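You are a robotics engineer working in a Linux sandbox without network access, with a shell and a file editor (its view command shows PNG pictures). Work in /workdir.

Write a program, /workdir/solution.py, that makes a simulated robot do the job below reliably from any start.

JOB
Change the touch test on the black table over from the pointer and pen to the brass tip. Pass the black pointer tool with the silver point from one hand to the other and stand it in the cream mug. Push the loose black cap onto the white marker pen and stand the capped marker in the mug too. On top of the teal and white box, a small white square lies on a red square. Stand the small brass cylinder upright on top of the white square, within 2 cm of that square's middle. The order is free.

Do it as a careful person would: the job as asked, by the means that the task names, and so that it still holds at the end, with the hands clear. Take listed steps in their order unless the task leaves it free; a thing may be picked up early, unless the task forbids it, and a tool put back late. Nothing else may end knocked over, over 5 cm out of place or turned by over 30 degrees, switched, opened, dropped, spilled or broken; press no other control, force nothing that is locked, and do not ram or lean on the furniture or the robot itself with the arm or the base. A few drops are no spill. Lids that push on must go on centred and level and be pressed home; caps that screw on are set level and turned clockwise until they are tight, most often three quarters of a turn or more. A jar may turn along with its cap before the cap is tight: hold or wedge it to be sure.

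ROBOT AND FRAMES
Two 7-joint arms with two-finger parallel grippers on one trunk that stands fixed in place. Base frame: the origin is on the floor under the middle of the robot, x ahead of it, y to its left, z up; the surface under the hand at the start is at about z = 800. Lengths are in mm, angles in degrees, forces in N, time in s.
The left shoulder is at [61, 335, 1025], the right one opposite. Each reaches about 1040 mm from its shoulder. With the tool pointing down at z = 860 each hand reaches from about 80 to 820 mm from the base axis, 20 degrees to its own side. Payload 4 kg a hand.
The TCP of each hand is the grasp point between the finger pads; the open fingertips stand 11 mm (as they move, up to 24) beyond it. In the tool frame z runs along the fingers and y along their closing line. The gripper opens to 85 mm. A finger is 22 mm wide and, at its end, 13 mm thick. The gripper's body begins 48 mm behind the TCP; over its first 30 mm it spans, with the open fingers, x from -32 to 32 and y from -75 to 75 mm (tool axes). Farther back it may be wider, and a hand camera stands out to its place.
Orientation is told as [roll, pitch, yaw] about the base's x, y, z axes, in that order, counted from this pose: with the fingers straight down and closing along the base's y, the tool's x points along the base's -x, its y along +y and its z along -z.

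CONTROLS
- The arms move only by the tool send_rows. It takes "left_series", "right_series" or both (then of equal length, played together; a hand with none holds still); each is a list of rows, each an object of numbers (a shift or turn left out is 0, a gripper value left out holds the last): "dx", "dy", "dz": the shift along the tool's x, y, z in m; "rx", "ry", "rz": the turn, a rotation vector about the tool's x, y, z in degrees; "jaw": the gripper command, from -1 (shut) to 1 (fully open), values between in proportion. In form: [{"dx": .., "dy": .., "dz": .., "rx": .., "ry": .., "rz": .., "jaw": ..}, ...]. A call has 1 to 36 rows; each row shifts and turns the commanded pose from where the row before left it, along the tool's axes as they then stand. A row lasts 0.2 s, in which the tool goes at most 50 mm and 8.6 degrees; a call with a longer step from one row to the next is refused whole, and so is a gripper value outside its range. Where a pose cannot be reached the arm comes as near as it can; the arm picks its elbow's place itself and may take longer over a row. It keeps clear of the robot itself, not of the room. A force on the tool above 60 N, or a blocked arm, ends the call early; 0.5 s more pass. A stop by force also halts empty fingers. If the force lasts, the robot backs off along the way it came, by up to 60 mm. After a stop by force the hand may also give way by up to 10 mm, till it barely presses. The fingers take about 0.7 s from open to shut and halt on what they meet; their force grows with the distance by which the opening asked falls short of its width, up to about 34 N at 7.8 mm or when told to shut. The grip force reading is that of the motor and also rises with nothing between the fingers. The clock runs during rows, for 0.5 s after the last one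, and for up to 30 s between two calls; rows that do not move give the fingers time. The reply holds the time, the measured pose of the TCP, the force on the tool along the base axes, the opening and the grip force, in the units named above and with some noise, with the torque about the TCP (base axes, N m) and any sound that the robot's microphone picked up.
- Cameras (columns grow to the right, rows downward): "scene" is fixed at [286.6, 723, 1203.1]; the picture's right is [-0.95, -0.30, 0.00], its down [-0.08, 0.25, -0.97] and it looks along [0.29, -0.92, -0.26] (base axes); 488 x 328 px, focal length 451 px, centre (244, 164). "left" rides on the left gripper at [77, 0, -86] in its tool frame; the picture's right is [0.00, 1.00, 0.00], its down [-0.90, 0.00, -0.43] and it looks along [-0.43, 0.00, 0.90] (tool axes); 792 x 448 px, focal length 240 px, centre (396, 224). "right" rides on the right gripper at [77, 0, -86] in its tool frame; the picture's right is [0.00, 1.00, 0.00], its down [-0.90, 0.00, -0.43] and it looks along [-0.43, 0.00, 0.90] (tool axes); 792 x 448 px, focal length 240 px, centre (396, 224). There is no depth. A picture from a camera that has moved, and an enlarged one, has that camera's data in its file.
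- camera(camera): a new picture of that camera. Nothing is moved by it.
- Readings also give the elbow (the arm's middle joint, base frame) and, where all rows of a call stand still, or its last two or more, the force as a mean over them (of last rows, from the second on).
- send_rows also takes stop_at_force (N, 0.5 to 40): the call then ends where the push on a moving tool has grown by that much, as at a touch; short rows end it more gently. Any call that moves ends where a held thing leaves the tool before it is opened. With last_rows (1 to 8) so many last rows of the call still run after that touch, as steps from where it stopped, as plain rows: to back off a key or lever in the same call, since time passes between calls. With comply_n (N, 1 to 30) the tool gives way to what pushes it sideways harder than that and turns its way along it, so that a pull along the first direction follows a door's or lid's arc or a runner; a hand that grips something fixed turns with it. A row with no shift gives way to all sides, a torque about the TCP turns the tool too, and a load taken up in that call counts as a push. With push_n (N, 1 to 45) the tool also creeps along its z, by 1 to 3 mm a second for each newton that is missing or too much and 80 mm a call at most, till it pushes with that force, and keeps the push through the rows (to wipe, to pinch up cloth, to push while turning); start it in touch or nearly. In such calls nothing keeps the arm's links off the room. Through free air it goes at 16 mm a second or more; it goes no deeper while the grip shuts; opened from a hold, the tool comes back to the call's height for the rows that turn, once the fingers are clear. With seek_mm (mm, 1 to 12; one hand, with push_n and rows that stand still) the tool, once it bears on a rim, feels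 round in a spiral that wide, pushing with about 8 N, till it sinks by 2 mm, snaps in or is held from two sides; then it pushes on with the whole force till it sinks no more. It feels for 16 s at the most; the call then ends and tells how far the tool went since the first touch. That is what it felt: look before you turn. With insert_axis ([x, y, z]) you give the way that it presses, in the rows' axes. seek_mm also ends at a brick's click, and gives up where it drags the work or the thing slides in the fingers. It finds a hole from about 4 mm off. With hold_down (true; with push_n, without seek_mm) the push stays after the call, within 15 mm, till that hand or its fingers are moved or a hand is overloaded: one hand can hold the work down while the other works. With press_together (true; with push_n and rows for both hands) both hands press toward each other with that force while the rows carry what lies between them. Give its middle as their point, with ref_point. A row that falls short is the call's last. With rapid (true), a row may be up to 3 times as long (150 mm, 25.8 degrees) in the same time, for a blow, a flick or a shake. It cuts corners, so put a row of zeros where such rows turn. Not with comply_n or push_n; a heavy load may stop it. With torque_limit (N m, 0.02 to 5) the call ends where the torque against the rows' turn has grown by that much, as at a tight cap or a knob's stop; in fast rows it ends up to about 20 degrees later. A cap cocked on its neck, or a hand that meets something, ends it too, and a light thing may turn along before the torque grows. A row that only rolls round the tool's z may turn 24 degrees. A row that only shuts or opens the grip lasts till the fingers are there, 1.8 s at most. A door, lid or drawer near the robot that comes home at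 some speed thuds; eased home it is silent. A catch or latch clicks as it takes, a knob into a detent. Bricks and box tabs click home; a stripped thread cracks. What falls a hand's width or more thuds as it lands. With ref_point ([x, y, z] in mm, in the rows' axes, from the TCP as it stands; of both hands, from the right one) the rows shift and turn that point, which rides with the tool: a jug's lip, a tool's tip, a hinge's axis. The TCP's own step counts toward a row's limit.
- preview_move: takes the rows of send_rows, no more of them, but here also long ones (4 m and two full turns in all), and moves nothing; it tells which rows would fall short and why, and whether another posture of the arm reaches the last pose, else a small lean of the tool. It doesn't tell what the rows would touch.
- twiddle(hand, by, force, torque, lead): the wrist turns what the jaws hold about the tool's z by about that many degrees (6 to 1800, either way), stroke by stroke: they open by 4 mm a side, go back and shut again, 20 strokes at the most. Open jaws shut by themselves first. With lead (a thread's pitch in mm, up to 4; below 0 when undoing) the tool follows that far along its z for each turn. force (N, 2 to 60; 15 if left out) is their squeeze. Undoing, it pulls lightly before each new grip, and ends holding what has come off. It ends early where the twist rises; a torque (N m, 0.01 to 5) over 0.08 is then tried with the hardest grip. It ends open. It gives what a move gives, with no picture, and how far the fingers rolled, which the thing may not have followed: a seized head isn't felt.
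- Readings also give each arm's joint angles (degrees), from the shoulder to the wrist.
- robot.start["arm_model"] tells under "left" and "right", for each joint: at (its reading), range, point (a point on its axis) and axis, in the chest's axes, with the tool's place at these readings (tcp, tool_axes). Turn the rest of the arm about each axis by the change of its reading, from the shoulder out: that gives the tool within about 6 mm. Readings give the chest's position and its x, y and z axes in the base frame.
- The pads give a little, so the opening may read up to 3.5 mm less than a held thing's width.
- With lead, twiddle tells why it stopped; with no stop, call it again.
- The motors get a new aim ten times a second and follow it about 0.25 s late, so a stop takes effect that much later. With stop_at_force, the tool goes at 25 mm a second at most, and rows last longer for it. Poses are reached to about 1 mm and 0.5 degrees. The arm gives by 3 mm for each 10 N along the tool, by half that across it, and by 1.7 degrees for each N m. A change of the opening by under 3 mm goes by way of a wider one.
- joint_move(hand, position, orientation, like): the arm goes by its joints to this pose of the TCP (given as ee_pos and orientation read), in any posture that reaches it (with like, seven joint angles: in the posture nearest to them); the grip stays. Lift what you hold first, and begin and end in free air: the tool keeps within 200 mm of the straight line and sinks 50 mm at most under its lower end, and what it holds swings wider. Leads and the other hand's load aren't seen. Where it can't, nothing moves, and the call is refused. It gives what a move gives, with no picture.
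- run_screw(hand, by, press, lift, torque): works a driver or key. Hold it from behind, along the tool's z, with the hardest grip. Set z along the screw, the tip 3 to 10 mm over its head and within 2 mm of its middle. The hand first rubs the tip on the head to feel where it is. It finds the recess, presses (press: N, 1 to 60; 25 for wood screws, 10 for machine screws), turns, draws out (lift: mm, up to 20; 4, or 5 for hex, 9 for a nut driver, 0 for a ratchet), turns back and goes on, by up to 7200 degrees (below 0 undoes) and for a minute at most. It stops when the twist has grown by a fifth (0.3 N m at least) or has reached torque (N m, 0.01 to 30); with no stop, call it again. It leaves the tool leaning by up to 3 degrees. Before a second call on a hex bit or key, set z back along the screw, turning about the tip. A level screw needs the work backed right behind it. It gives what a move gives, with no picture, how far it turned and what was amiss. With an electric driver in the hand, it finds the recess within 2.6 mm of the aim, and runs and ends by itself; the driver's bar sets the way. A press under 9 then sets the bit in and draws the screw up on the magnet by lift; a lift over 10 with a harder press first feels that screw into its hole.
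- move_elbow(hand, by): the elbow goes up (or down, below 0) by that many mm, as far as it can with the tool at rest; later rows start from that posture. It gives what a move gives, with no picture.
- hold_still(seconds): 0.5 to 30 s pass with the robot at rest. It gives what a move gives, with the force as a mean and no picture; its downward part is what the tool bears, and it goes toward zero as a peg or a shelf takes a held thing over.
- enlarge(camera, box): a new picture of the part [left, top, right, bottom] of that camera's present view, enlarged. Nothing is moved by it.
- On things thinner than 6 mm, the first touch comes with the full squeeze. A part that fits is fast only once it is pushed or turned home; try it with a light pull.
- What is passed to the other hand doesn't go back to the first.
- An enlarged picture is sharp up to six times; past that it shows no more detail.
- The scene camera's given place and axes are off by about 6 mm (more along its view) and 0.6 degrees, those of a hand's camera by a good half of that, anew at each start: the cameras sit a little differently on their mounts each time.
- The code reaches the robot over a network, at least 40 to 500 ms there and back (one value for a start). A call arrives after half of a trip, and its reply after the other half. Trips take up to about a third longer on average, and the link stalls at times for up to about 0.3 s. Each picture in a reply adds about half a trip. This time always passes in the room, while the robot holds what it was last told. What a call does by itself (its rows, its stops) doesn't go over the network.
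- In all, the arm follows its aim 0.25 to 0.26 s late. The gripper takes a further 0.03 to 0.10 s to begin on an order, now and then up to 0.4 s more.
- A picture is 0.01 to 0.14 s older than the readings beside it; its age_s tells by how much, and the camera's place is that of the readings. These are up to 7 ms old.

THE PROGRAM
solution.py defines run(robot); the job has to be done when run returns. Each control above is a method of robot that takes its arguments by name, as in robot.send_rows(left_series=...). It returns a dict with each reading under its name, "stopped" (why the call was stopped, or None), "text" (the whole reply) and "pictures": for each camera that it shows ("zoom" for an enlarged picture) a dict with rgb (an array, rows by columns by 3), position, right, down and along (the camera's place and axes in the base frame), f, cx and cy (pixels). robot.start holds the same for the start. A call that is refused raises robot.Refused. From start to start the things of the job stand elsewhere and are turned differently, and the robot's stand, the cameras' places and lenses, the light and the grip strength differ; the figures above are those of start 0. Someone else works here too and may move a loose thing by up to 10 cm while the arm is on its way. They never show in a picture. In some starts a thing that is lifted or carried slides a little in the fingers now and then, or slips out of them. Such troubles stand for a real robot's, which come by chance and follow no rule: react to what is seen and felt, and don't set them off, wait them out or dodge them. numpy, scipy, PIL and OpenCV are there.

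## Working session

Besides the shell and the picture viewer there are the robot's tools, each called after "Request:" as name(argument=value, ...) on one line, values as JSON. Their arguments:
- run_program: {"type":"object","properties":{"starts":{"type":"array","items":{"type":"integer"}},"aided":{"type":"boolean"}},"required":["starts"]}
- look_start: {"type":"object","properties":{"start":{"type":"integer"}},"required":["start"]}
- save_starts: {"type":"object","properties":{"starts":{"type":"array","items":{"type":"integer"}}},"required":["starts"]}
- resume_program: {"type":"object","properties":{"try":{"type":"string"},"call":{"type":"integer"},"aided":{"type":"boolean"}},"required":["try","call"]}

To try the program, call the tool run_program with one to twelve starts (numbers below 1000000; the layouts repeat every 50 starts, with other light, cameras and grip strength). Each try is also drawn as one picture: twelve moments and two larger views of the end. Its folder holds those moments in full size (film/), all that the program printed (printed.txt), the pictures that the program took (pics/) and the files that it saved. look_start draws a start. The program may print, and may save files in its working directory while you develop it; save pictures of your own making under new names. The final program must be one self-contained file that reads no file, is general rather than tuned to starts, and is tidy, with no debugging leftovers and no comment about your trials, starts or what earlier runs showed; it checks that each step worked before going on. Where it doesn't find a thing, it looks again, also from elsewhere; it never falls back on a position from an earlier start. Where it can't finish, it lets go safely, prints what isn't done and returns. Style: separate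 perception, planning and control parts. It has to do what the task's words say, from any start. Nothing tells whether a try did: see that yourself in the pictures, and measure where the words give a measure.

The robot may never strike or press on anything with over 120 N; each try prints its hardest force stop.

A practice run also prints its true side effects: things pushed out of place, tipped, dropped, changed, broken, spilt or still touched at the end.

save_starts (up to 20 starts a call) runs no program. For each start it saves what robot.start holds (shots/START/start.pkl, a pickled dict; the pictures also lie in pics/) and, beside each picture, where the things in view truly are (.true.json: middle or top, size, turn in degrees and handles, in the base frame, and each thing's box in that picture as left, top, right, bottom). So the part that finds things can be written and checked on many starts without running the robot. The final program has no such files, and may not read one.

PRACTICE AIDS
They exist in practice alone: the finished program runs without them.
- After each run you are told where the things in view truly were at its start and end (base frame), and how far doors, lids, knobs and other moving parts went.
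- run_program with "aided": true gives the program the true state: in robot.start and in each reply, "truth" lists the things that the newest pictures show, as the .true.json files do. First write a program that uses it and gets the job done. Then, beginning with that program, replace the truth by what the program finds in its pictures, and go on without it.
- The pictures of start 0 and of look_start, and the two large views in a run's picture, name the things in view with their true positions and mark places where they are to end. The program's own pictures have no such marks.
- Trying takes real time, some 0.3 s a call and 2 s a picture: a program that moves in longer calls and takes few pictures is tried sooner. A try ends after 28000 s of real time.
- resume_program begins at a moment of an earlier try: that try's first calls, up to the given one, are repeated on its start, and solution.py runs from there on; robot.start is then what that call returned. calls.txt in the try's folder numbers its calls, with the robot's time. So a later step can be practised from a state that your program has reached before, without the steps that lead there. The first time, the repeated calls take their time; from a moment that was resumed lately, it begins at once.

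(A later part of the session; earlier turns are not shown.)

```bash
cd /workdir && cat parts/32_plans.py
```

```text
# --- ways through free air -------------------------------------------------------------

HOME = {hand: tool_pose((465, 300 * SIDE[hand], 950), 15, -30 * SIDE[hand], -30 * SIDE[hand]) for hand in HANDS}
WAITING = {hand: tool_pose((410, 170 * SIDE[hand], 885), 5, 0, -30 * SIDE[hand]) for hand in HANDS}
ASIDE = {hand: tool_pose((380, 465 * SIDE[hand], 1045), 5, 10 * SIDE[hand], 0) for hand in HANDS}


def glide(hand, waypoints, step=35.0, turn_step=8.0):
    """Closely spaced poses through the waypoints, along which lean and twist change evenly."""
    poses = [waypoints[0]]
    for ends in map(np.array, zip(waypoints, waypoints[1:])):
        state = np.column_stack([ends[:, :3, 3], swing(ends[:, :3, 2]), twist_of(hand, ends)])
        change = state[1] - state[0]
        turning = np.linalg.norm(change[3:6]) + abs(change[6])
        count = int(max(np.linalg.norm(change[:3]) / step, turning / turn_step)) + 1
        states = state[0] + np.linspace(0, 1, count + 1)[1:, None] * change
        poses.extend(make_pose(states[:, :3], rotation(states[:, 3:6]) @ rotation(states[:, 6:] * Z) @ WORKING_AXES))
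    return np.array(poses)


def threaded(hand, start, goal, toll, step=20.0, patience=900):
    """Waypoints of a search in short steps through tight places; toll(poses) is the cost of passing them."""
    turning = glide(hand, [start, goal], turn_step=2.0)[:, :3, :3]
    moves = np.column_stack(grid(*[(-1, 0, 1)] * 3))
    queue, seen = [(0.0, 0.0, ((0, 0, 0),))], {(0, 0, 0)}

    def poses_at(cells):
        points = start[:3, 3] + step * np.array(cells)
        gone, left = (np.linalg.norm(points - end[:3, 3], axis=1) for end in (start, goal))
        share = ramp(gone / (gone + left + 1e-9), 0.3, 0.7)
        return make_pose(points, turning[np.round(share * (len(turning) - 1)).astype(int)]), left / step

    while queue and patience:
        _, cost, way = heapq.heappop(queue)
        if poses_at(way[-1:])[1][0] < 1:
            return [*poses_at(way)[0], goal]
        cells = [cell for cell in map(tuple, way[-1] + moves) if cell not in seen]
        seen.update(cells)
        if cells:
            poses, left = poses_at(cells)
            costs = cost + np.linalg.norm(np.subtract(cells, way[-1]), axis=1) * (1 + toll(poses))
            for k in np.flatnonzero(np.isfinite(costs)):
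                heapq.heappush(queue, (costs[k] + 3 * left[k], costs[k], (*way, cells[k])))
        patience -= 1
    return [start, goal]


def routes(hand, start, goal, spheres, solids):
    """Lists of waypoints that lead clear from start to goal, the best first."""
    def raised(pose, z):
        return shifted(pose, max(z - pose[2, 3], 0) * Z)

    def plain_gaps(poses):
        return np.minimum(clearance(poses, spheres, solids, hand), table_gap(poses, spheres) + 5)

    def gaps_at(poses):
        """Gaps, with the tightness of either end excused close to that end."""
        return plain_gaps(poses) + sum(excused * (distance_between(poses, end) < 45) for end, excused in ends)

    def cost_of(waypoints):
        poses = glide(hand, waypoints, 15.0, 4.0)
        gaps, awkward = gaps_at(poses), np.minimum(strain(hand, poses, slack=1.08), 20).max()
        return len(poses) / 80 + crowding(gaps.min(), 30) + crowding(gaps, 40).mean() + awkward / 4

    first, last = plain_gaps(np.array([start, goal]))
    if last <= 0:
        return []
    ends = [(start, max(4 - first, 0)), (goal, max(4 - last, 0))]
    options = [[start, goal]]
    for z in (930, 990, 1050, 1110):
        up, over = raised(start, z), raised(goal, z)
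        options += [[start, up, over, goal], [start, up, raised(HOME[hand], z), over, goal],
                    [start, up, make_pose(over[:3, 3], up[:3, :3]), over, goal],
                    [start, up, make_pose(up[:3, 3], over[:3, :3]), over, goal]]
    costs = [cost_of(waypoints) for waypoints in options]
    if min(costs) > 1.8:
        def toll(poses):
            return 4 * crowding(gaps_at(poses) - 2, 30) + strain(hand, poses, slack=1.04)

        tight_first = first < last
        way = threaded(hand, *((start, goal) if tight_first else (goal, start)), toll)
        options.append(way if tight_first else way[::-1])
        costs.append(cost_of(options[-1]))
    return [options[k] for k in np.argsort(costs) if np.isfinite(costs[k])]


# --- choosing where a hand goes --------------------------------------------------------

@dataclass
class Plan:
    """A hand pauses at hover and then works at tool: it takes a thing with grip, or pushes it by stroke."""
    hand: str
    cost: float
    hover: np.ndarray
    tool: np.ndarray
    opening: float = None
    grip: np.ndarray = None
    stroke: np.ndarray = None
    partner: "Plan" = None


def best_first(costs, further, batch=200, most=6000):
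    """(index, cost) in about rising order; the further, dearer cost is worked out batch by batch."""
    order = np.argsort(costs)[:min(np.isfinite(costs).sum(), most)]
    waiting = []
    for start in range(0, len(order), batch):
        indices = order[start:start + batch]
        waiting = sorted(waiting + [w for w in zip(costs[indices] + further(indices), indices) if np.isfinite(w[0])])
        while waiting and waiting[0][0] < costs[indices[-1]] + 0.4 * (1 + start / batch):
            yield waiting.pop(0)[::-1]
    yield from (w[::-1] for w in waiting)


def cheapest_first(series):
    """Several series of plans, merged into one."""
    return heapq.merge(*series, key=lambda plan: plan.cost)


def backed_off(tools, distance):
    """Tool poses drawn back halfway between their own axis and straight up."""
    return shifted(tools, distance * unit(Z - tools[..., :3, 2]))


def rolls_of(shape):
    return np.arange(0, 360, 90 if shape is POINTER else 15)


def grasps(shape, stations, slants, favourite, sides=(0, 180)):
    """Tool poses in a thing's frame with their costs.

    The pads meet the axis at a station, a depth behind the fingertips; the tool is slanted
    against the axis, and its camera is toward the back end (side 0) or the front end (180).
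    """
    station, slant, depth, side, roll = grid(stations, slants, (-2, 0, 2, 4, 6.5, 9, 12), sides, rolls_of(shape))
    overlap = depth * np.sin(np.radians(slant)) + 11 * np.abs(np.cos(np.radians(slant)))
    frames = (turn(Z, roll) @ make_pose(np.outer(station, Z)) @ turn(Y, slant) @ turn(Z, side)
              @ make_pose(np.outer(depth - fingertip(2 * shape.radius), Z)))
    costs = ((station - favourite[0]) / 25) ** 2 + ((slant - favourite[1]) / 45) ** 2 + (12 - depth) / 12
    firm = overlap > (1.5 if shape is POINTER else 3.5)
    return frames[firm], (costs + np.maximum(6.5 - overlap, 0) / 4)[firm]


def from_either_end(shape, choices):
    frames, costs = choices
    return np.concatenate([frames, shape.reversal @ frames]), np.tile(costs, 2)


END_SLANTS = (30, 40, 50, 60)
ANY_SLANTS = np.arange(20, 161, 10)
POINTER_FRONT = grasps(POINTER, (48, 56), ANY_SLANTS[2:-2], (56, 95))
POINTER_BUTT = grasps(POINTER, (12,), END_SLANTS, (12, 45))
MARKER_MIDDLE = grasps(MARKER, (30, 45, 58), (60, 75, 90, 105), (55, 85), sides=(180,))
CAP_END = grasps(CAP, (10,), (15, 25, 35, 45, 55), (10, 35))
CAPPED_END = from_either_end(CAPPED, grasps(CAPPED, (16,), END_SLANTS, (16, 45)))
BRASS_TOP = grasps(BRASS, (15,), END_SLANTS, (15, 42))
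ANYHOW = {POINTER: grasps(POINTER, (14, 28, 42, 56), ANY_SLANTS, (42, 90)),
          MARKER: grasps(MARKER, (20, 50, 80), ANY_SLANTS, (55, 90)),
          CAPPED: grasps(CAPPED, (40, 71, 102), ANY_SLANTS, (71, 90)),
          CAP: grasps(CAP, (12, 21, 30), ANY_SLANTS, (15, 75)),
          BRASS: grasps(BRASS, (9, 20, 31), np.arange(0, 181, 10), (20, 90))}
REGRASP_COST = 2.5


def pick_plans(scene, hand, now, shape, choices):
    """Ways to pick up a resting thing. Closing askew, the fingers turn, roll or tip it into line."""
    pose, width = scene.poses[shape], 2 * shape.radius
    frames, costs = choices
    lies = abs(pose[2, 2]) < 0.5
    usable = np.flatnonzero(table_gap(pose @ frames, hand_spheres(width)) > 1.5)
    index, skew, roll, spare = grid(usable, np.arange(-48, 49, 12) if lies else (-20, -10, 0, 10, 20),
                                    (-16, -8, 0, 8, 16) if lies and shape is POINTER else (0,), (6, 12))
    frames, costs = frames[index.astype(int)], costs[index.astype(int)]
    openings = 2 * (shape.radius + spare + 11 * np.abs(np.sin(np.radians(skew)))) / np.cos(np.radians(skew))
    openings = np.minimum(4 * np.ceil(openings / 4), FULL_OPENING)
    aligned = pose @ frames
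    pivots = Z if lies else np.cross(aligned[:, :3, 1], Z)
    tools = turned_about(pose @ turn(Z, roll) @ frames, along(aligned, fingertip(width) - 8), skew[:, None] * pivots)
    hovers = backed_off(tools, 70)
    costs = (costs + (skew / 30) ** 2 + 0.4 * (spare < 10) + 12 * tools[:, 2, 1] ** 2
             + distance_between(hovers, now) / 1500 + np.maximum(strain(hand, tools), strain(hand, hovers)))
    for opening in np.unique(openings):
        group = (openings == opening) & np.isfinite(costs)
        costs[group] += crowding(table_gap(tools[group], hand_spheres(opening)) - 1.5, 2.0) / 3
    solids, itself = scene.solids(without=shape), thing_solids(shape, pose, margin=1.0)

    def further(indices):
        extra = np.zeros(len(indices))
        for opening in np.unique(openings[indices]):
            group = openings[indices] == opening
            way = np.stack([backed_off(tools[indices[group]], distance) for distance in (0, 20, 45, 70)])
            spheres = hand_spheres(opening)
            gaps = clearance(way, spheres, solids, hand)
            gaps[0] = np.minimum(gaps[0], clearance(way[0], hand_spheres(width), solids))
            extra[group] = (crowding(np.minimum(gaps.min(0) + 4, gaps[-1]), 24.0) + 3 * (gaps.min(0) < 0)
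                            + crowding(clearance(way[:2], spheres, itself).min(0), 3.0))
        return extra

    for k, cost in best_first(costs, further):
        yield Plan(hand, cost, hovers[k], tools[k], openings[k], inverse(frames[k]))


SHOVE = 55.0


def shoves(shape, pose):
    """Pushes along the table: where each meets a thing, its direction and about where it leaves the thing."""
    lies = abs(pose[2, 2]) < 0.5
    ahead, half = (heading(bearing(pose[:3, 2])), shape.length / 2) if lies else (X, shape.radius)
    middle = shape.middle(pose)
    for lengthwise in (ahead, -ahead):
        across = np.cross(Z, lengthwise)
        yield middle - half * lengthwise, lengthwise, shifted(pose, SHOVE * lengthwise)
        yield middle - shape.radius * across, across, shifted(pose, SHOVE * across)
        for end in (-1, 1) if half > 40 else ():
            turned = turned_about(pose, middle - 0.5 * end * half * lengthwise, 36.0 * end * Z)
            yield middle + 0.7 * end * half * lengthwise - shape.radius * across, across, turned


def awkwardness(scene, hand, shape, pose):
    """The cost of picking a thing up from a pose; if it cannot be done, more the farther out and tighter it lies."""
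    scene = copy.copy(scene)
    scene.poses = {**scene.poses, shape: pose}
    gap = clearance(pose[None], load_spheres(Load(shape, np.eye(4))), scene.solids(without=shape))[0]
    hopeless = 12 + np.linalg.norm(shape.middle(pose) - HOME[hand][:3, 3]) / 50 - gap / 10
    plans = pick_plans(scene, hand, HOME[hand], shape, ANYHOW[shape])
    return next((plan.cost for plan in plans), hopeless) if gap > -6 else np.inf


def shove_plans(scene, hand, shape):
    """Ways to push a thing with shut fingers from where it cannot be grasped to a better place."""
    tilt, azimuth, twist, standoff = grid(np.arange(5, 66, 12), np.arange(-180, 180, 20),
                                          np.arange(-135, 136, 22.5), (22, 42))
    spheres, pose = hand_spheres(0), scene.poses[shape]
    tools = tool_pose(np.zeros(3), tilt, azimuth, twist)
    tools = shifted(tools, -along(tools, fingertip(0)))
    rise = 3 - table_gap(shifted(tools, TABLE_Z * Z), spheres)
    solids, itself = scene.solids(without=shape), thing_solids(shape, pose)

    def plans(point, direction, outcome):
        starts = shifted(tools, point * (1, 1, 0) + np.outer(TABLE_Z + rise, Z) - np.outer(standoff, direction))
        strokes, hovers = np.outer(standoff - 12 + SHOVE, direction), shifted(starts, 70 * Z)
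        costs = np.max([strain(hand, poses) for poses in (hovers, starts, shifted(starts, strokes))], 0)
        costs += np.where(rise < 16, rise / 10 + standoff / 40, np.inf)

        def further(indices):
            down = np.stack([shifted(starts[indices], z * Z) for z in (0, 20, 45, 70)])
            onward = np.stack([shifted(starts[indices], share * strokes[indices]) for share in (0.33, 0.67, 1.0)])
            return (crowding(clearance(np.concatenate([down, onward]), spheres, solids, hand).min(0))
                    + crowding(clearance(down, spheres, itself).min(0), 2.0))

        for k, cost in best_first(costs + awkwardness(scene, hand, shape, outcome), further):
            yield Plan(hand, cost, hovers[k], starts[k], 2.0, stroke=strokes[k])

    return cheapest_first(plans(*shove) for shove in shoves(shape, pose))


def put_plans(scene, hand, now, load, goals, costs, rise):
    """Ways to lower a held thing by rise to one of the goal poses and to draw the hand back."""
    width = 2 * load.shape.radius
    closed, opened = hand_spheres(width), hand_spheres(width + 16)
    core = load_spheres(load) - (0, 0, 0, 6)    # the load itself may brush past what is in its way
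    tools = goals @ inverse(load.grip)
    short = np.maximum(-table_gap(tools, closed), 0)
    tools = shifted(tools, np.outer(short, Z))
    hovers = shifted(tools, rise * Z)
    costs = (costs + np.maximum(strain(hand, tools), strain(hand, hovers)) + distance_between(hovers, now) / 500
             + np.where(short < 15, short / 3, np.inf))
    solids = scene.solids()

    def further(indices):
        down = np.stack([shifted(tools[indices], z * Z) for z in np.linspace(10, rise, 2 + int(rise / 30))])
        back = np.stack([backed_off(tools[indices], distance) for distance in (0, 60)])
        return (crowding(clearance(down, closed, solids, hand).min(0), 10.0)
                + 3 * crowding(clearance(down, core, solids).min(0), 11.0)
                + crowding(clearance(back, opened, solids, hand).min(0)))

    for k, cost in best_first(costs, further, batch=120):
        yield Plan(hand, cost, hovers[k], tools[k], width + 16)


def upright_goals(shape, front_down, feet, leans):
    """Poses that stand a thing on one end at each foot with its lean, at all yaws."""
    index, yaw = grid(range(len(feet)), np.arange(0, 360, 10))
    index = index.astype(int)
    goals = make_pose(feet[index], rotation(leans[index])) @ turn(Z, yaw) @ standing(shape.length).pose
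    return (goals if front_down else goals @ shape.reversal), index


def fit_to_stand(hand, shape, choices, foot):
    """The grasps, each with the least strain of standing the thing at foot added to its cost."""
    frames, costs = choices
    goals = make_pose(foot) @ turn(Z, np.arange(0, 360, 15)) @ standing(shape.length).pose
    upended = np.where(frames[:, 2:3, 2:3] > 0, frames, shape.reversal @ frames)
    camera_low = upended[:, 2, 0] > 0
    return frames, costs + strain(hand, goals @ upended[:, None]).min(1) + 0.7 * camera_low


def square_goals(scene):
    goals, index = upright_goals(BRASS, True, scene.poses[WHITE_SQUARE][None, :3, 3], np.zeros((1, 3)))
    return goals, np.zeros(len(index))


def mug_goals(scene, load, avoided=()):
    """Poses in the mug that lean toward its wall, away from the spots where the thing was stopped."""
    side, offset, lean = grid(np.arange(0, 360, 30), (4, 10, 15, 20, 23), (0, 4, 8))
    feet = along(scene.poses[MUG], MUG_DEPTH) + heading(side) * offset[:, None]
    leans = np.cross(Z, heading(side)) * lean[:, None]
    costs = (8 - lean) / 20 + sum(2 * (np.linalg.norm((feet - spot)[:, :2], axis=1) < 12) for spot in avoided)
    fits = offset + MUG_DEPTH * np.tan(np.radians(lean)) + load.shape.radius < MUG_BORE - 3
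    goals, index = upright_goals(load.shape, load.grip[2, 2] > 0, feet[fits], leans[fits])
    return goals, costs[fits][index]


def room_round(scene, points):
    """How far it is from points on the table to whatever stands there."""
    column = np.array([(0, 0, 15, 0), (0, 0, 60, 0)], float)
    return clearance(make_pose(points), column, scene.solids(), far=200.0)


def table_goals(scene, taker, load, choices):
    """Poses on free parts of the table from which a hand can take the thing up again in a chosen way."""
    shape, (frames, prices) = load.shape, choices
    x, y, yaw = grid((440, 500, 560, 620, 680), np.arange(-300, 121, 60), np.arange(0, 360, 15))
    places = make_pose(np.column_stack([x, y, np.full(len(x), TABLE_Z)])) @ turn(Z, yaw)
    room = 2 * crowding(room_round(scene, places[:, :3, 3]) - shape.length / 2, 70)
    goals, costs = [], []
    for rest in shape.rests:
        tools = shifted(rest.pose, TABLE_Z * Z) @ frames
        level = (table_gap(tools, hand_spheres(2 * shape.radius)) > 1.5) & (np.abs(tools[:, 2, 1]) < 0.1)
        few = np.flatnonzero(level)[np.argsort(prices[level])[:12]]
        tools = (places @ rest.pose)[:, None] @ frames[few]
        efforts = strain(taker, tools) + prices[few]
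        again = np.full(len(places), 5.0)
        if len(few):
            easiest = tools[np.arange(len(places)), efforts.argmin(1)]
            gaps = clearance(easiest, hand_spheres(2 * shape.radius + 24), scene.solids(), taker)
            again = np.minimum(again, efforts.min(1) + crowding(gaps - 10, 30))
        for roll, pitch in itertools.product(rolls_of(shape), (0, -18, 18)) if rest.period else [(0, 0)]:
            on_one_end = turned_about(rest.pose, along(rest.pose, shape.length * (pitch < 0)), -pitch * Y)
            goals.append(places @ on_one_end @ turn(Z, roll))
            costs.append(again + room + abs(pitch) / 6 + 1.5 * (rest is not shape.rests[0]))
    return np.concatenate(goals), np.concatenate(costs)


def meeting_tools(scene, holder):
    """Tool poses low over a free part of the table between the arms, with their costs."""
    x, y = grid((420, 470, 520), np.arange(-150, 101, 50))
    spots = np.column_stack([x, y, np.full(len(x), TABLE_Z)])
    prices = np.abs(x - 470) / 300 + np.abs(y) / 200 + 2 * np.maximum(1 - room_round(scene, spots) / 130, 0)
    spot, height, tilt, azimuth, twist = grid(np.argsort(prices)[:2], (110, 170), np.arange(15, 91, 15),
                                              np.arange(-120, 121, 20), np.arange(-135, 136, 15))
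    spot = spot.astype(int)
    tools = tool_pose(spots[spot] + np.outer(height, Z), tilt, azimuth, twist)
    costs = strain(holder, tools) + (height - 110) / 150 + 3 * np.maximum(tools[:, 2, 1] ** 2 - 0.5, 0)
    best = np.argsort(costs)[:2500]
    return tools[best], costs[best]


def meeting_plans(scene, holder, load, choices, backs, opening, brought=None):
    """Ways for the other hand, open that wide or bringing a load, to meet a held thing in the air.

    The choices are its tool poses in the thing's frame, and backs the shifts from them to its hover.
    """
    partner, (frames, prices) = OTHER[holder], choices
    width, spheres = 2 * load.shape.radius, hand_spheres(opening)
    near, off = load.grip @ frames, load.grip @ shifted(frames, backs)
    in_the_way = hand_solids(np.eye(4), width + 16) + hand_solids(make_pose(-30 * Z), width + 16)
    prices = prices + crowding(clearance(np.stack([near, (near + off) / 2, off]), spheres, in_the_way).min(0))
    kept = np.argsort(prices)[:min(np.isfinite(prices).sum(), 32)]

    tools, own = meeting_tools(scene, holder)
    meets = tools[:, None] @ near[kept]
    apart = (along(tools, -WRIST_TO_TCP)[:, None, 1] - along(meets, -WRIST_TO_TCP)[..., 1]) * SIDE[holder]
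    costs = (own[:, None] + prices[kept] + strain(partner, meets) + crowding(apart - 150, 280)).ravel()
    solids = scene.solids()

    def poses_of(indices):
        tool, choice = tools[indices // len(kept)], kept[indices % len(kept)]
        return tool, tool @ near[choice], tool @ off[choice]

    def further(indices):
        tool, meet, hover = poses_of(indices)
        extra = strain(partner, hover) / 2 + strain(holder, tool @ make_pose(-70 * Z)) / 2
        for hand, poses, body in ((holder, tool, hand_spheres(width, load)), (partner, meet, spheres),
                                  (partner, hover, hand_spheres(opening, brought))):
            extra += crowding(np.minimum(clearance(poses, body, solids, hand), table_gap(poses, body)) - 10, 30)
        return extra

    for k, cost in best_first(costs, further, batch=120):
        tool, meet, hover = poses_of(k)
        coming = Plan(partner, cost, hover, meet, opening, inverse(meet) @ tool @ load.grip)
        yield Plan(holder, cost, tool, tool, partner=coming)


def handover_plans(scene, giver, load):
    frames, costs = fit_to_stand(OTHER[giver], POINTER, POINTER_BUTT, along(scene.poses[MUG], MUG_DEPTH))
    return meeting_plans(scene, giver, load, (frames, costs), -60 * frames[:, :3, 2], 2 * POINTER.radius + 22)


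CAP_STANDOFF, PEEK_DEPTH = 38.0, 32.0


def seated(roll):
    """The cap's pose on the marker."""
    return make_pose(CAPPED.length * Z) @ turn(Z, roll) @ turn(X, 180)


def peek_shift(tools, axis):
    """From where the cap is home to ahead of the nib and aside; PEEK_DEPTH farther in, both cameras see both things."""
    return CAP_STANDOFF * axis - 35 * unit(tools[..., :3, 0] - (tools[..., :3, 0] @ axis)[..., None] * axis)


def capping_plans(scene, holder, marker, cap):
    frames = seated(rolls_of(CAP)) @ inverse(cap.grip)
    in_line = np.abs((marker.grip @ frames)[:, 1, 1])    # crossed hands see each other's load from the side
    return meeting_plans(scene, holder, marker, (frames, 3 * in_line ** 2), peek_shift(frames, Z), 2 * CAP.radius, cap)


def look_plans(hand, now, point, spheres, solids, screens, facing=None, used=(), slant=75):
    """Poses from which the hand's camera sees a point past the screens.

    It should look along facing (either way), if that is given, not from an eye used before,
    and not much more than slant from straight down.
    """
    tilt, azimuth, twist, distance = grid(np.arange(5, 80, 12.5), np.arange(-180, 180, 20),
                                          np.arange(-90, 91, 30), (220, 300, 400))
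    tools = tool_pose(np.zeros(3), tilt, azimuth, twist)
    sights = tools[:, :3, :3] @ SIGHT
    eyes = point - distance[:, None] * sights
    tools = shifted(tools, eyes - tools[:, :3, :3] @ CAMERA_PLACE)
    costs = (strain(hand, tools) + distance / 300 + distance_between(tools, now) / 700
             + crowding(table_gap(tools, spheres) - 30, 40)
             + (np.maximum(angle_between(-Z, sights) - slant, 0) / 12) ** 2)
    if facing is not None:
        costs += 3 * (1 - np.abs(sights @ facing))
    for eye in used:
        costs += 3 * np.maximum(1 - angle_between(-sights, eye - point) / 50, 0)

    def further(indices):
        reaches = np.arange(40, 380, 12)
        beads = np.array([(*(CAMERA_PLACE + reach * SIGHT), 8.0) for reach in reaches])
        hidden = [clearance(tools[k][None], beads[reaches < distance[k] - 50], screens)[0] < 0 for k in indices]
        return crowding(clearance(tools[indices], spheres, solids, hand, 60.0) - 15, 40) + 3.0 * np.array(hidden)

    for k, cost in best_first(costs, further, batch=80):
        yield Plan(hand, cost, tools[k], tools[k])
```

```bash
cd /workdir && cat parts/50_skills.py
```

```text
# --- skills: moving about, keeping track of things, picking, putting and meeting ------

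WORK_AREA = (280, 1020, -480, 300)
ANYWHERE = (0, 1500, -1000, 1000)
BOX_AREA = (500, 900, 50, 450)
SURVEY = [{"left": tool_pose((400, 170, 1040), 0, 0, -90), "right": tool_pose((400, -200, 1040), 0, 0, 90)},
          {"left": tool_pose((420, 110, 1020), 20, -20, 0), "right": tool_pose((420, -220, 1020), 20, 10, 0)},
          {"left": tool_pose((600, 40, 1020), 35, -25, -10), "right": tool_pose((620, -230, 1020), 35, 10, 0)}]
LEAST_SCORE = {POINTER: 0.28, MARKER: 0.28, CAPPED: 0.28, CAP: 0.30, BRASS: 0.32, MUG: 0.36,
               BOX: 0.45, WHITE_SQUARE: 0.34}
EXPECTED_BONUS = DOUBT = 0.08
LEAST_HELD_SCORE = 0.19
GIVE = 0.7    # mm that a hand steps aside for each newton that pushes it sideways
LOOSE_THINGS = (MUG, MARKER, CAPPED, POINTER, BRASS, CAP)


def outline_points(shape, pose):
    return np.vstack([apply(pose, shape.points), along(pose, shape.length)])


def spots_over(area, counts):
    """Middles of the cells into which an area of the table is cut."""
    x, y = grid(*[np.linspace(low, high, 2 * n + 1)[1::2] for low, high, n in zip(area[::2], area[1::2], counts)])
    return np.column_stack([x, y, np.full(len(x), TABLE_Z)])


class Skills:
    """Steps that join perception, planning and control; each raises Trouble if it does not work."""

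    def __init__(self, robot):
        self.arms = Arms(robot)
        self.eyes = Eyes(self.arms)
        self.scene = Scene()
        self.placed = set()
        self.first_hand = {}
        self.failed_picks = []

    # Moving about

    def body(self, hand, opening=None):
        return hand_spheres(max(self.arms.opening(hand), opening or 0.0), self.scene.loads.get(hand))

    def arm_solids(self, hand, tool=None):
        """An arm as an obstacle, where it is or with its hand at tool."""
        tool, elbow = (self.arms.tool(hand), self.arms.elbow(hand)) if tool is None else (tool, None)
        return arm_solids(hand, tool, self.arms.opening(hand), self.scene.loads.get(hand), elbow)

    def ways(self, hand, goal, others, opening):
        return routes(hand, self.arms.tool(hand), goal, self.body(hand, opening), self.scene.solids() + others)

    def route(self, hand, goal, others, onward=(), opening=None):
        """Waypoints that lead past the other solids to a goal from which the hand can go onward, or None."""
        ways = self.ways(hand, goal, others, opening)
        return next((way[1:] for way in ways[:3] if self.arms.can_follow(hand, [*way[1:], *onward])), None)

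    def follow(self, hand, waypoints, opening=None):
        loaded = hand in self.scene.loads
        self.arms.move(hand, waypoints, None if loaded else opening, step=20.0 if loaded else 45.0)
        self.check_holds()

    def travel(self, hand, goal, onward=(), opening=None):
        """Take a hand to a goal; returns whether there was a way."""
        waypoints = self.route(hand, goal, self.arm_solids(OTHER[hand]), onward, opening)
        if waypoints:
            self.follow(hand, waypoints, opening)
        return bool(waypoints)

    def go_home(self, hand, homes=(HOME,)):
        """Take a hand to the first of these waiting places to which there is a way."""
        for rise in (0, 60, 120, 0, 60):
            for goal in (shifted(home[hand], rise * Z) for home in homes):
                if distance_between(self.arms.tool(hand), goal) < 30 or self.travel(hand, goal):
                    return
            if self.arms.tool(hand)[2, 3] < ASIDE[hand][2, 3]:
                self.arms.feel(hand, backed_off(self.arms.tool(hand), 35), 10.0)
        raise Trouble(f"the {hand} hand finds no way back")

    def room_for(self, plan, tool):
        """The gap between a hand at work on a plan and the other arm with its hand at tool."""
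        body, other = self.body(plan.hand, plan.opening), self.arm_solids(OTHER[plan.hand], tool)
        return clearance(np.array([plan.hover, plan.tool]), body, other, plan.hand, 100.0).min()

    def homes(self, hand):
        """Where a hand may wait, with the room that it is to leave there; a load stays low and far from the edges."""
        return [(WAITING, 40)] * (hand in self.scene.loads) + [(HOME, 70), (ASIDE, 10)]

    def make_way(self, plan):
        other = OTHER[plan.hand]
        roomy = [home for home, room in self.homes(other) if self.room_for(plan, home[other]) > room]
        self.go_home(other, roomy or [ASIDE])

    def first_that(self, works, plans, most=8, shunned=()):
        """The first plan for which works is true; plans much like one that has failed are passed over."""
        failed = []
        for plan in plans:
            if all(bad.hand != plan.hand or distance_between(bad.tool, plan.tool) > 25 for bad in [*shunned, *failed]):
                if works(plan):
                    return plan
                failed.append(plan)
                if len(failed) == most:
                    break
        raise NoWay("no way was found to get there")

    def approach(self, plan):
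        """Take a hand to a plan's hover, with the other hand out of its way; returns whether there was a way."""
        hand, other = plan.hand, OTHER[plan.hand]
        opening = None if hand in self.scene.loads else plan.opening
        if self.room_for(plan, self.arms.tool(other)) > 25 and self.travel(hand, plan.hover, [plan.tool], opening):
            return True
        for home, room in self.homes(other):
            if (distance_between(self.arms.tool(other), home[other]) > 30 and self.room_for(plan, home[other]) > room
                    and self.ways(hand, plan.hover, self.arm_solids(other, home[other]), opening)):
                self.go_home(other, [home])
                return self.travel(hand, plan.hover, [plan.tool], opening)
        return False

    def regroup(self):
        """Take both arms aside and into their plain postures."""
        for hand in HANDS:
            self.go_home(hand, [ASIDE])
            self.arms.unwind(hand)

    def back_off(self, hand, distance=60.0):
        self.arms.move(hand, [backed_off(self.arms.tool(hand), distance)], step=20.0)

    def note_losses(self):
        """Forget loads that are no longer between the fingers; returns their shapes."""
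        lost = []
        for hand, load in list(self.scene.loads.items()):
            reported = "left the tool" in str(self.arms.reply.get("stopped"))
            if reported or self.arms.opening(hand) < 2 * load.shape.radius - 5.5:
                self.arms.wait()
            if self.arms.opening(hand) < 3:
                del self.scene.loads[hand]
                pose = self.arms.just_passed[hand] @ load.grip
                self.scene.last_seen[load.shape] = shifted(pose, (TABLE_Z - load.shape.middle(pose)[2]) * Z)
                lost.append(load.shape)
                self.arms.set_opening(hand, 10.0)
        return lost

    def check_holds(self):
        for shape in self.note_losses():
            raise Trouble(f"the {shape.name} slipped out of the fingers")

    def grips(self, hand, shape):
        """Whether the opening fits the thing's body, rather than its neck or nothing."""
        return 1.6 * shape.radius < self.arms.opening(hand) < 2 * shape.radius + 4

    # Keeping track of things

    def survey(self):
        """Views of the whole table, with which the cameras are calibrated."""
        views = [self.eyes.view(hand, self.arms.robot.start["pictures"][hand]) for hand in HANDS]
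        for poses in SURVEY:
            if self.arms.send({hand: self.arms.path(hand, [poses[hand]], 45.0) for hand in HANDS}):
                break
            views += [self.eyes.wide(hand) for hand in HANDS]
            for hand in HANDS if poses is SURVEY[0] else ():
                self.arms.unwind(hand)
        self.eyes.mount_errors = calibrate(views)
        return views

    def is_explained(self, shape, fit, views):
        """Whether something else that is known accounts for a find."""
        middle = shape.middle(fit[0])
        for other, pose in self.scene.poses.items():
            if shape is MUG and other in LOOSE_THINGS:
                continue
            if other is not shape and any(solid.distance(middle) < 0 for solid in self.scene.solids_of(other)):
                if other in self.placed or other not in LOOSE_THINGS:
                    return True
                rival = fit_resting(other, pose, views, 3.0, 1.0)[1]
                if rival - LEAST_SCORE[other] > fit[1] - LEAST_SCORE[shape] - 0.1:
                    return True
        return False

    def candidates(self, shape, views, area):
        """Fits (pose, score) of a thing on whatever it may rest on."""
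        poses = self.scene.poses
        if shape is BOX:
            fits = search(BOX, views, area, count=3)
            return [(pose @ turn(Z, 180 * (pose[0, 0] < 0)), score) for pose, score in fits]
        if shape is WHITE_SQUARE:
            return search(shape, views, area, poses[BOX][2, 3], 3)
        found = search(shape, views, self.scene.on_table(area))
        for support, reach in ((BOX, (-98, 98, -152, 152)), (WHITE_SQUARE, (-15, 15, -15, 15))):
            if shape in self.scene.last_seen and support in poses:
                found += search(shape, views, np.repeat(poses[support][:2, 3], 2) + reach, poses[support][2, 3], 2)
        found = sorted((fit for fit in found if fit[1] > LEAST_SCORE[shape] - DOUBT), key=lambda fit: -fit[1])
        return list(itertools.islice((fit for fit in found if not self.is_explained(shape, fit, views)), 3))

    def second_look(self, shape, fit, views):
        """A doubtful find, judged anew with an enlargement if a camera is still in place."""
        pose, score = fit
        wides = [view for view in views_of(shape, pose, views) if self.eyes.is_current(view)]
        if score > LEAST_SCORE[shape] + 2 * DOUBT or not wides:
            return fit
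        return fit_resting(shape, pose, views + self.eyes.close(wides[0], outline_points(shape, pose)), reach=3.0)

    def recognise(self, shape, views, area, doubt=0.0):
        """Look for a resting thing where it was and within an area; returns whether it was found."""
        scene = self.scene
        pose, score, before = None, 0.0, scene.poses.get(shape, scene.last_seen.get(shape))
        if shape in scene.poses:
            pose, score = fit_resting(shape, before, views)
            pose, score = pose if score > LEAST_SCORE[shape] else before, score + EXPECTED_BONUS
        for fit in self.candidates(shape, views, area):
            if fit[1] > score:
                pose, score = best_fit([(pose, score), self.second_look(shape, fit, views)])
        if score < LEAST_SCORE[shape] + doubt:
            return False
        moved = shape not in scene.poses or distance_between(pose, before) > 10
        if pose is not before:
            pose = fit_resting(shape, pose, views, reach=1.5, finest=0.3)[0]
        scene.poses[shape] = way_round(shape, pose, before) if shape in (BRASS, CAP) else pose
        scene.last_seen.pop(shape, None)
        if shape is MUG and moved:
            scene.handle = handle_bearing(scene.poses[MUG], views)
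            for inside in self.placed & {POINTER, CAPPED}:
                scene.poses[inside] = shifted(scene.poses[inside], (pose - before)[:3, 3])
        return True

    def look(self, hand, shape, pose):
        wide = self.eyes.wide(hand)
        return [wide] + self.eyes.close(wide, outline_points(shape, pose))

    def watch(self, hand, point, keep_from=(), **wishes):
        """Take a hand to where its camera sees a point."""
        screens = self.scene.solids() + list(keep_from)
        solids = screens + self.arm_solids(OTHER[hand])
        opening = None if hand in self.scene.loads else FULL_OPENING
        plans = look_plans(hand, self.arms.tool(hand), point, self.body(hand, opening), solids,
                           screens if keep_from else solids, **wishes)
        self.first_that(lambda plan: self.travel(hand, plan.tool, opening=opening), plans)

    def peer_at(self, point, **wishes):
        """Have the best placed hand look at a point, with the other one out of the way; returns that hand."""
        hand = min(HANDS, key=lambda h: np.linalg.norm(point - SHOULDER[h]) + 400 * (h in self.scene.loads))
        other = OTHER[hand]
        far_off = [home for home, _ in self.homes(other) if np.linalg.norm((home[other][:3, 3] - point)[:2]) > 200]
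        self.go_home(other, far_off or [ASIDE])
        self.watch(hand, point, **wishes)
        return hand

    def find(self, shape):
        """Look for a thing whose place is not known: round where it was last, then all over the table."""
        if shape in self.scene.poses:
            return
        area, counts = (BOX_AREA, (1, 2)) if shape in (BOX, WHITE_SQUARE) else (self.scene.on_table(ANYWHERE), (3, 4))
        spots = spots_over(area, counts)
        first = shape.middle(self.scene.last_seen[shape]) if shape in self.scene.last_seen else spots.mean(0)
        ring_round = [first + 110 * heading(angle) for angle in (0, 120, 240)]
        views = []
        for spot in [first, first, *ring_round, *sorted(spots, key=lambda spot: np.linalg.norm(spot - first))]:
            spot = np.append(np.clip(spot[:2], area[::2], area[1::2]), spot[2])
            try:
                hand = self.peer_at(spot + 20 * Z, used=[view.eye for view in views[-1:]], slant=20)
            except Trouble:
                self.check_holds()
                continue
            views.append(self.eyes.wide(hand))
            if self.recognise(shape, views[-1:], around(spot, 200)):
                return
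        raise Trouble(f"the {shape.name} was not found")

    def confirm(self, shape, views):
        """Make sure that a thing is about where it was, and note its exact place."""
        reach = 40 if shape is WHITE_SQUARE else 120
        if not self.recognise(shape, views, around(shape.middle(self.scene.poses[shape]), reach)):
            self.scene.forget(shape)
            raise Trouble(f"the {shape.name} is no longer where it was")

    def inspect(self, hand, shape):
        """Confirm a thing from where a hand is, and look for its neighbours if they are not in their known places."""
        poses = self.scene.poses
        views = self.look(hand, shape, poses[shape])
        self.confirm(shape, views)
        for other in LOOSE_THINGS:
            if other is not shape and other in poses and other not in self.placed:
                middle = other.middle(poses[other])
                near = np.linalg.norm(middle - shape.middle(poses[shape])) < 170 + other.radius + other.length / 2
                if near and fit_resting(other, poses[other], views, 3.0, 1.0)[1] + EXPECTED_BONUS < LEAST_SCORE[other]:
                    self.recognise(other, views, around(middle, 120), DOUBT)

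    def measure_grip(self, hand, wides):
        """Measure how a thing sits in a hand, from enlargements of both cameras' views; returns whether it was seen."""
        load = self.scene.loads[hand]
        points = outline_points(load.shape, self.arms.tool(hand) @ load.grip)
        views = [view for wide in wides for view in self.eyes.close(wide, points)]
        grip, score = fit_held(load.shape, load.grip, views, hand) if views else (load.grip, 0.0)
        if score > LEAST_HELD_SCORE:
            load.grip = grip
        return score > LEAST_HELD_SCORE

    # Picking and putting

    def approach_alone(self, plan):
        self.set_aside(plan.hand)
        self.make_way(plan)
        return self.approach(plan)

    def hover_over(self, shape, planner, shunned):
        """Take an empty hand to a plan's hover and look; returns the plan and its tool pose as the look corrects it."""
        for _ in range(4):
            self.find(shape)
            plan, expected = self.first_that(self.approach_alone, planner(), shunned=shunned), dict(self.scene.poses)
            self.inspect(plan.hand, shape)
            if all(distance_between(self.scene.poses[thing], pose) < 12 for thing, pose in expected.items()):
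                return plan, self.scene.poses[shape] @ inverse(expected[shape]) @ plan.tool
        raise Trouble(f"things round the {shape.name} do not stay in one place")

    def shove(self, shape, hands):
        """Push a thing that cannot be grasped where it is a little way along the table."""
        self.find(shape)
        self.inspect(self.peer_at(shape.middle(self.scene.poses[shape]), slant=30), shape)
        plans = cheapest_first(shove_plans(self.scene, hand, shape) for hand in hands)
        plan = self.first_that(self.approach_alone, plans)
        hand = plan.hand
        self.arms.settle(hand, plan.hover)
        if not self.arms.feel(hand, plan.tool, 4.0):
            self.first_hand.setdefault(shape, hand)
            self.arms.feel(hand, shifted(plan.tool, plan.stroke), 6.0)
        eased = shifted(self.arms.tool(hand), -0.1 * plan.stroke)
        self.scene.forget(shape)
        self.arms.move(hand, [eased, shifted(eased, 70 * Z)])

    def pick(self, shape, planner):
        """Pick a thing up by the first of planner()'s plans that can be carried out; returns the hand."""
        shunned, self.failed_picks = self.failed_picks, []
        plan, goal = self.hover_over(shape, planner, shunned)
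        hand = plan.hand
        self.arms.move(hand, [backed_off(goal, 45)])
        self.arms.settle(hand, backed_off(goal, 45))
        if self.arms.feel(hand, goal, 5.0) and distance_between(self.arms.tool(hand), goal) > 4:
            self.failed_picks = [*shunned, plan]
            self.back_off(hand)
            raise Trouble(f"the hand met something on its way to the {shape.name}")
        self.arms.settle(hand, goal)
        self.close_on(shape, plan)
        self.arms.move(hand, [shifted(goal, 10 * Z), backed_off(shifted(goal, 10 * Z), 40)])
        self.check_holds()
        return hand

    def close_on(self, shape, plan):
        """Shut the fingers on a resting thing, and feel and see whether they hold it as planned."""
        hand, poses = plan.hand, self.scene.poses
        self.arms.set_opening(hand, 0.0)
        self.first_hand.setdefault(shape, hand)
        held, slide = self.arms.tool(hand) @ plan.grip, 0.0
        if shape.length > 100:
            slide = slide_along(shape, held, self.eyes.wide(hand), LEAST_SCORE[shape])
        if not self.grips(hand, shape) or abs(slide) > 14:
            poses[shape] = held @ make_pose(slide * Z)
            self.arms.set_opening(hand, plan.opening)
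            self.back_off(hand)
            raise Trouble(f"the fingers did not close properly on the {shape.name}")
        del poses[shape]
        self.scene.loads[hand] = Load(shape, plan.grip @ make_pose(slide * Z))

    def lower(self, plan):
        """Lower a load until it touches; returns how far above its planned place it stopped."""
        self.arms.settle(plan.hand, plan.hover)
        self.arms.feel(plan.hand, shifted(plan.tool, -12 * Z), 3.0, gently=20.0)
        self.check_holds()
        return self.arms.tool(plan.hand)[2, 3] - plan.tool[2, 3]

    def let_go(self, plan):
        """Open the fingers a little and draw them back; the thing is taken to stay as it was held."""
        hand = plan.hand
        load = self.scene.loads.pop(hand)
        self.scene.poses[load.shape] = self.arms.tool(hand) @ load.grip
        self.arms.set_opening(hand, plan.opening)
        self.back_off(hand)

    def lay_down(self, hand, taker, choices):
        """Lay a held thing on a free part of the table, where the taker can pick it up in one of the chosen ways."""
        load = self.scene.loads[hand]
        goals, costs = table_goals(self.scene, taker, load, choices)
        plan = self.first_that(self.approach, put_plans(self.scene, hand, self.arms.tool(hand), load, goals, costs, 35))
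        self.lower(plan)
        self.let_go(plan)
        middle = load.shape.middle(self.scene.poses[load.shape])
        self.scene.forget(load.shape)
        self.recognise(load.shape, [self.eyes.wide(hand)], around(middle, 80))

    def set_aside(self, hand):
        if hand in self.scene.loads:
            self.lay_down(hand, hand, ANYHOW[self.scene.loads[hand].shape])

    def ways_to_take(self, shape, hands, wanted, helpers=()):
        """Plans to pick a thing up as wanted, or in any way in order to lay it down for a new grasp."""
        def plans(takers, choices, extra=0.0):
            for hand in takers:
                frames, costs = choices(hand)
                costs = costs + REGRASP_COST * (hand in self.scene.loads)
                yield pick_plans(self.scene, hand, self.arms.tool(hand), shape, (frames, costs + extra))

        direct = cheapest_first(plans(hands, wanted))
        dear = []
        for plan in direct:
            if plan.cost > REGRASP_COST + 0.5:
                dear = [plan]
                break
            yield plan
        yield from cheapest_first([dear, direct, *plans([*hands, *helpers], lambda _: ANYHOW[shape], REGRASP_COST)])

    def take(self, shape, hands, wanted, usable, helpers=()):
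        """Have one of these hands hold a thing in a usable way, laying it down for a new grasp if need be.

        wanted(hand) gives the grasps that suit what comes next; helpers may fetch what is out of reach.
        """
        def planner():
            return self.ways_to_take(shape, hands, wanted, helpers)

        for _ in range(5):
            try:
                hand = self.scene.holder(shape) or self.pick(shape, planner)
            except NoWay:
                self.shove(shape, [*hands, *helpers])
                continue
            if hand in hands and usable(hand, self.scene.loads[hand]):
                return hand
            hands = [min(hands, key=lambda taker: (wanted(taker)[1].min() + 0.5 * (taker != hand), taker != hand))]
            self.lay_down(hand, hands[0], wanted(hands[0]))
        raise Trouble(f"no usable grasp of the {shape.name} was found")

    def bring_over(self, hand, target, planner):
        """Carry a load to its hover over a target and have the other hand check both; returns the plan."""
        watcher, load = OTHER[hand], self.scene.loads[hand]
        self.find(target)
        plan, watched_at = self.first_that(self.approach, planner()), None
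        for _ in range(4):
            if watched_at is None or distance_between(self.arms.tool(watcher), watched_at) > 10:
                busy = [solid for tool in (plan.hover, plan.tool) for solid in arm_solids(hand, tool, plan.opening)]
                self.watch(watcher, load.shape.middle(plan.hover @ load.grip), busy, facing=plan.tool[:3, 1])
                watched_at = self.arms.tool(watcher)
            wides = [self.eyes.wide(h) for h in HANDS]
            self.measure_grip(hand, wides)
            points = outline_points(target, self.scene.poses[target])
            closes = [view for wide in wides for view in self.eyes.close(wide, points, 120.0)]
            self.confirm(target, [self.eyes.latest[watcher], *closes])
            before = self.arms.tool(hand)
            plan = self.first_that(self.approach, planner())
            if distance_between(plan.hover, before) < 30:
                return plan
        raise Trouble(f"the hand does not come to rest over the {target.name}")

    # Working with both hands

    def meet(self, plans):
        """Bring both hands to their hovers; returns the plan of the hand that is to come closer."""
        def approach_both(plan):
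            holder, partner, load = plan.hand, plan.partner, self.scene.loads[plan.hand]
            in_the_way = self.room_for(plan, self.arms.tool(partner.hand)) < 10
            if in_the_way and not self.travel(partner.hand, backed_off(partner.hover, 60)):
                self.make_way(plan)
            first = self.route(holder, plan.tool, self.arm_solids(partner.hand), [plan.tool @ make_pose(-70 * Z)])
            waiting = arm_solids(holder, plan.tool, self.arms.opening(holder), load)
            if not (first and self.route(partner.hand, partner.hover, waiting, [partner.tool], partner.opening)):
                return False
            self.follow(holder, first)
            return self.travel(partner.hand, partner.hover, [partner.tool], partner.opening)

        return self.first_that(approach_both, plans).partner

    def held_pose(self, hand):
        return self.arms.tool(hand) @ self.scene.loads[hand].grip

    def hand_on(self, giver, load):
        """Open the giver's fingers, draw them back and make sure that the other hand has the load."""
        del self.scene.loads[giver]
        self.scene.loads[OTHER[giver]] = load
        self.arms.set_opening(giver, 2 * load.shape.radius + 18)
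        self.arms.move(giver, [self.arms.tool(giver) @ make_pose(-70 * Z)])
        self.check_holds()

    def take_over_pointer(self, giver):
        """Close the other hand on the held pointer; returns its load."""
        receiver = OTHER[giver]
        plan = self.meet(handover_plans(self.scene, giver, self.scene.loads[giver]))
        expected = plan.tool @ plan.grip
        self.measure_grip(giver, [self.eyes.wide(hand) for hand in HANDS])
        change = self.held_pose(giver) @ inverse(expected)
        hover, goal = change @ plan.hover, change @ plan.tool
        holding = hand_solids(self.arms.tool(giver), self.arms.opening(giver))
        if clearance(np.array([hover, goal]), hand_spheres(plan.opening), holding).min() < 0:
            raise Trouble("the pointer has slid too far to be taken as planned")
        self.arms.move(receiver, [hover])
        self.arms.settle(receiver, hover)
        if not self.arms.feel(receiver, goal, 4.0):
            self.arms.settle(receiver, goal)
            self.arms.set_opening(receiver, 0.0)
        if not (self.grips(giver, POINTER) and self.grips(receiver, POINTER)):
            self.arms.set_opening(receiver, plan.opening)
            self.arms.move(receiver, [hover])
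            raise Trouble(f"the {receiver} hand did not get hold of the pointer")
        return Load(POINTER, inverse(self.arms.tool(receiver)) @ self.held_pose(giver))

    def aim_cap(self, marker_hand):
        """Line the cap up in front of the nib; returns the cap hand's pose with the cap home."""
        cap_hand, loads, arms = OTHER[marker_hand], self.scene.loads, self.arms
        for _ in range(4):
            before = arms.tool(cap_hand)
            arms.feel(cap_hand, shifted(before, -PEEK_DEPTH * self.held_pose(marker_hand)[:3, 2]), 4.0)
            self.check_holds()
            wides = [self.eyes.wide(hand) for hand in HANDS]
            measured = [self.measure_grip(hand, wides) for hand in HANDS]
            marker = self.held_pose(marker_hand)
            seats = marker @ seated(np.arange(0, 360, 0.5)) @ inverse(loads[cap_hand].grip)
            seat = seats[np.argmin(distance_between(seats, before, lever=1000.0))]
            peek, hover = shifted(seat, peek_shift(seat, marker[:3, 2])), shifted(seat, CAP_STANDOFF * marker[:3, 2])
            holding = hand_solids(arms.tool(marker_hand), arms.opening(marker_hand))
            fitting = clearance(np.array([peek, hover, seat]), hand_spheres(2 * CAP.radius), holding).min() > 0
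            steady = distance_between(peek, before) < 15
            if not (fitting and all(measured) and loads[cap_hand].is_firm()):
                arms.move(cap_hand, [before])
                raise Trouble("marker or cap has slid too far in the fingers")
            arms.move(cap_hand, [before, peek, hover] if steady else [before, peek])
            self.check_holds()
            if steady:
                arms.settle(cap_hand, hover)
                return seat
        raise Trouble("the cap could not be lined up with the marker")

    def press_cap(self, marker_hand):
        """Push the cap home, giving way sideways, and try it with a light pull; returns whether it is fast."""
        cap_hand, arms = OTHER[marker_hand], self.arms
        seat, axis = self.aim_cap(marker_hand), self.held_pose(marker_hand)[:3, 2]
        arms.nudge(cap_hand, np.zeros(3))
        unloaded, home = arms.force(cap_hand) - arms.force(marker_hand), seat - arms.tool(marker_hand)

        def reaction():
            return (arms.force(cap_hand) - arms.force(marker_hand) - unloaded) / 2

        def gap():
            return (arms.tool(cap_hand) - arms.tool(marker_hand) - home)[:3, 3] @ axis

        def advance(distance):
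            sideways = reaction() - (reaction() @ axis) * axis
            arms.nudge(cap_hand, GIVE * sideways - distance * axis)
            self.check_holds()

        arms.sounds = ""
        arms.feel(cap_hand, shifted(seat, 3 * axis), 6.0)
        fast = False
        if gap() < 25:
            for _ in range(26):
                if reaction() @ axis > 30 or gap() < -12 or "snap" in arms.sounds:
                    break
                advance(3.0)
            trial = 3.0 if "snap" in arms.sounds else 8.0
            for _ in range(14):
                advance(-max(0.6 * reaction() @ axis, 2.0))
                fast = reaction() @ axis < -trial
                if fast:
                    break
        if fast:
            advance(3.0)
        else:
            hover = shifted(arms.tool(cap_hand), (CAP_STANDOFF - gap()) * axis)
            arms.move(cap_hand, [hover, shifted(seat, peek_shift(seat, axis))], step=10.0)
        return fast

    def put_cap_on(self, marker_hand):
        """Bring the hands together and cap the marker; returns the cap hand's load."""
        cap_hand, loads = OTHER[marker_hand], self.scene.loads
        self.meet(capping_plans(self.scene, marker_hand, loads[marker_hand], loads[cap_hand]))
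        if not (self.press_cap(marker_hand) or self.press_cap(marker_hand)):
            self.set_aside(cap_hand)
            raise Trouble("the cap did not go on")
        return Load(CAPPED, loads[cap_hand].grip @ inverse(seated(0.0)))
```

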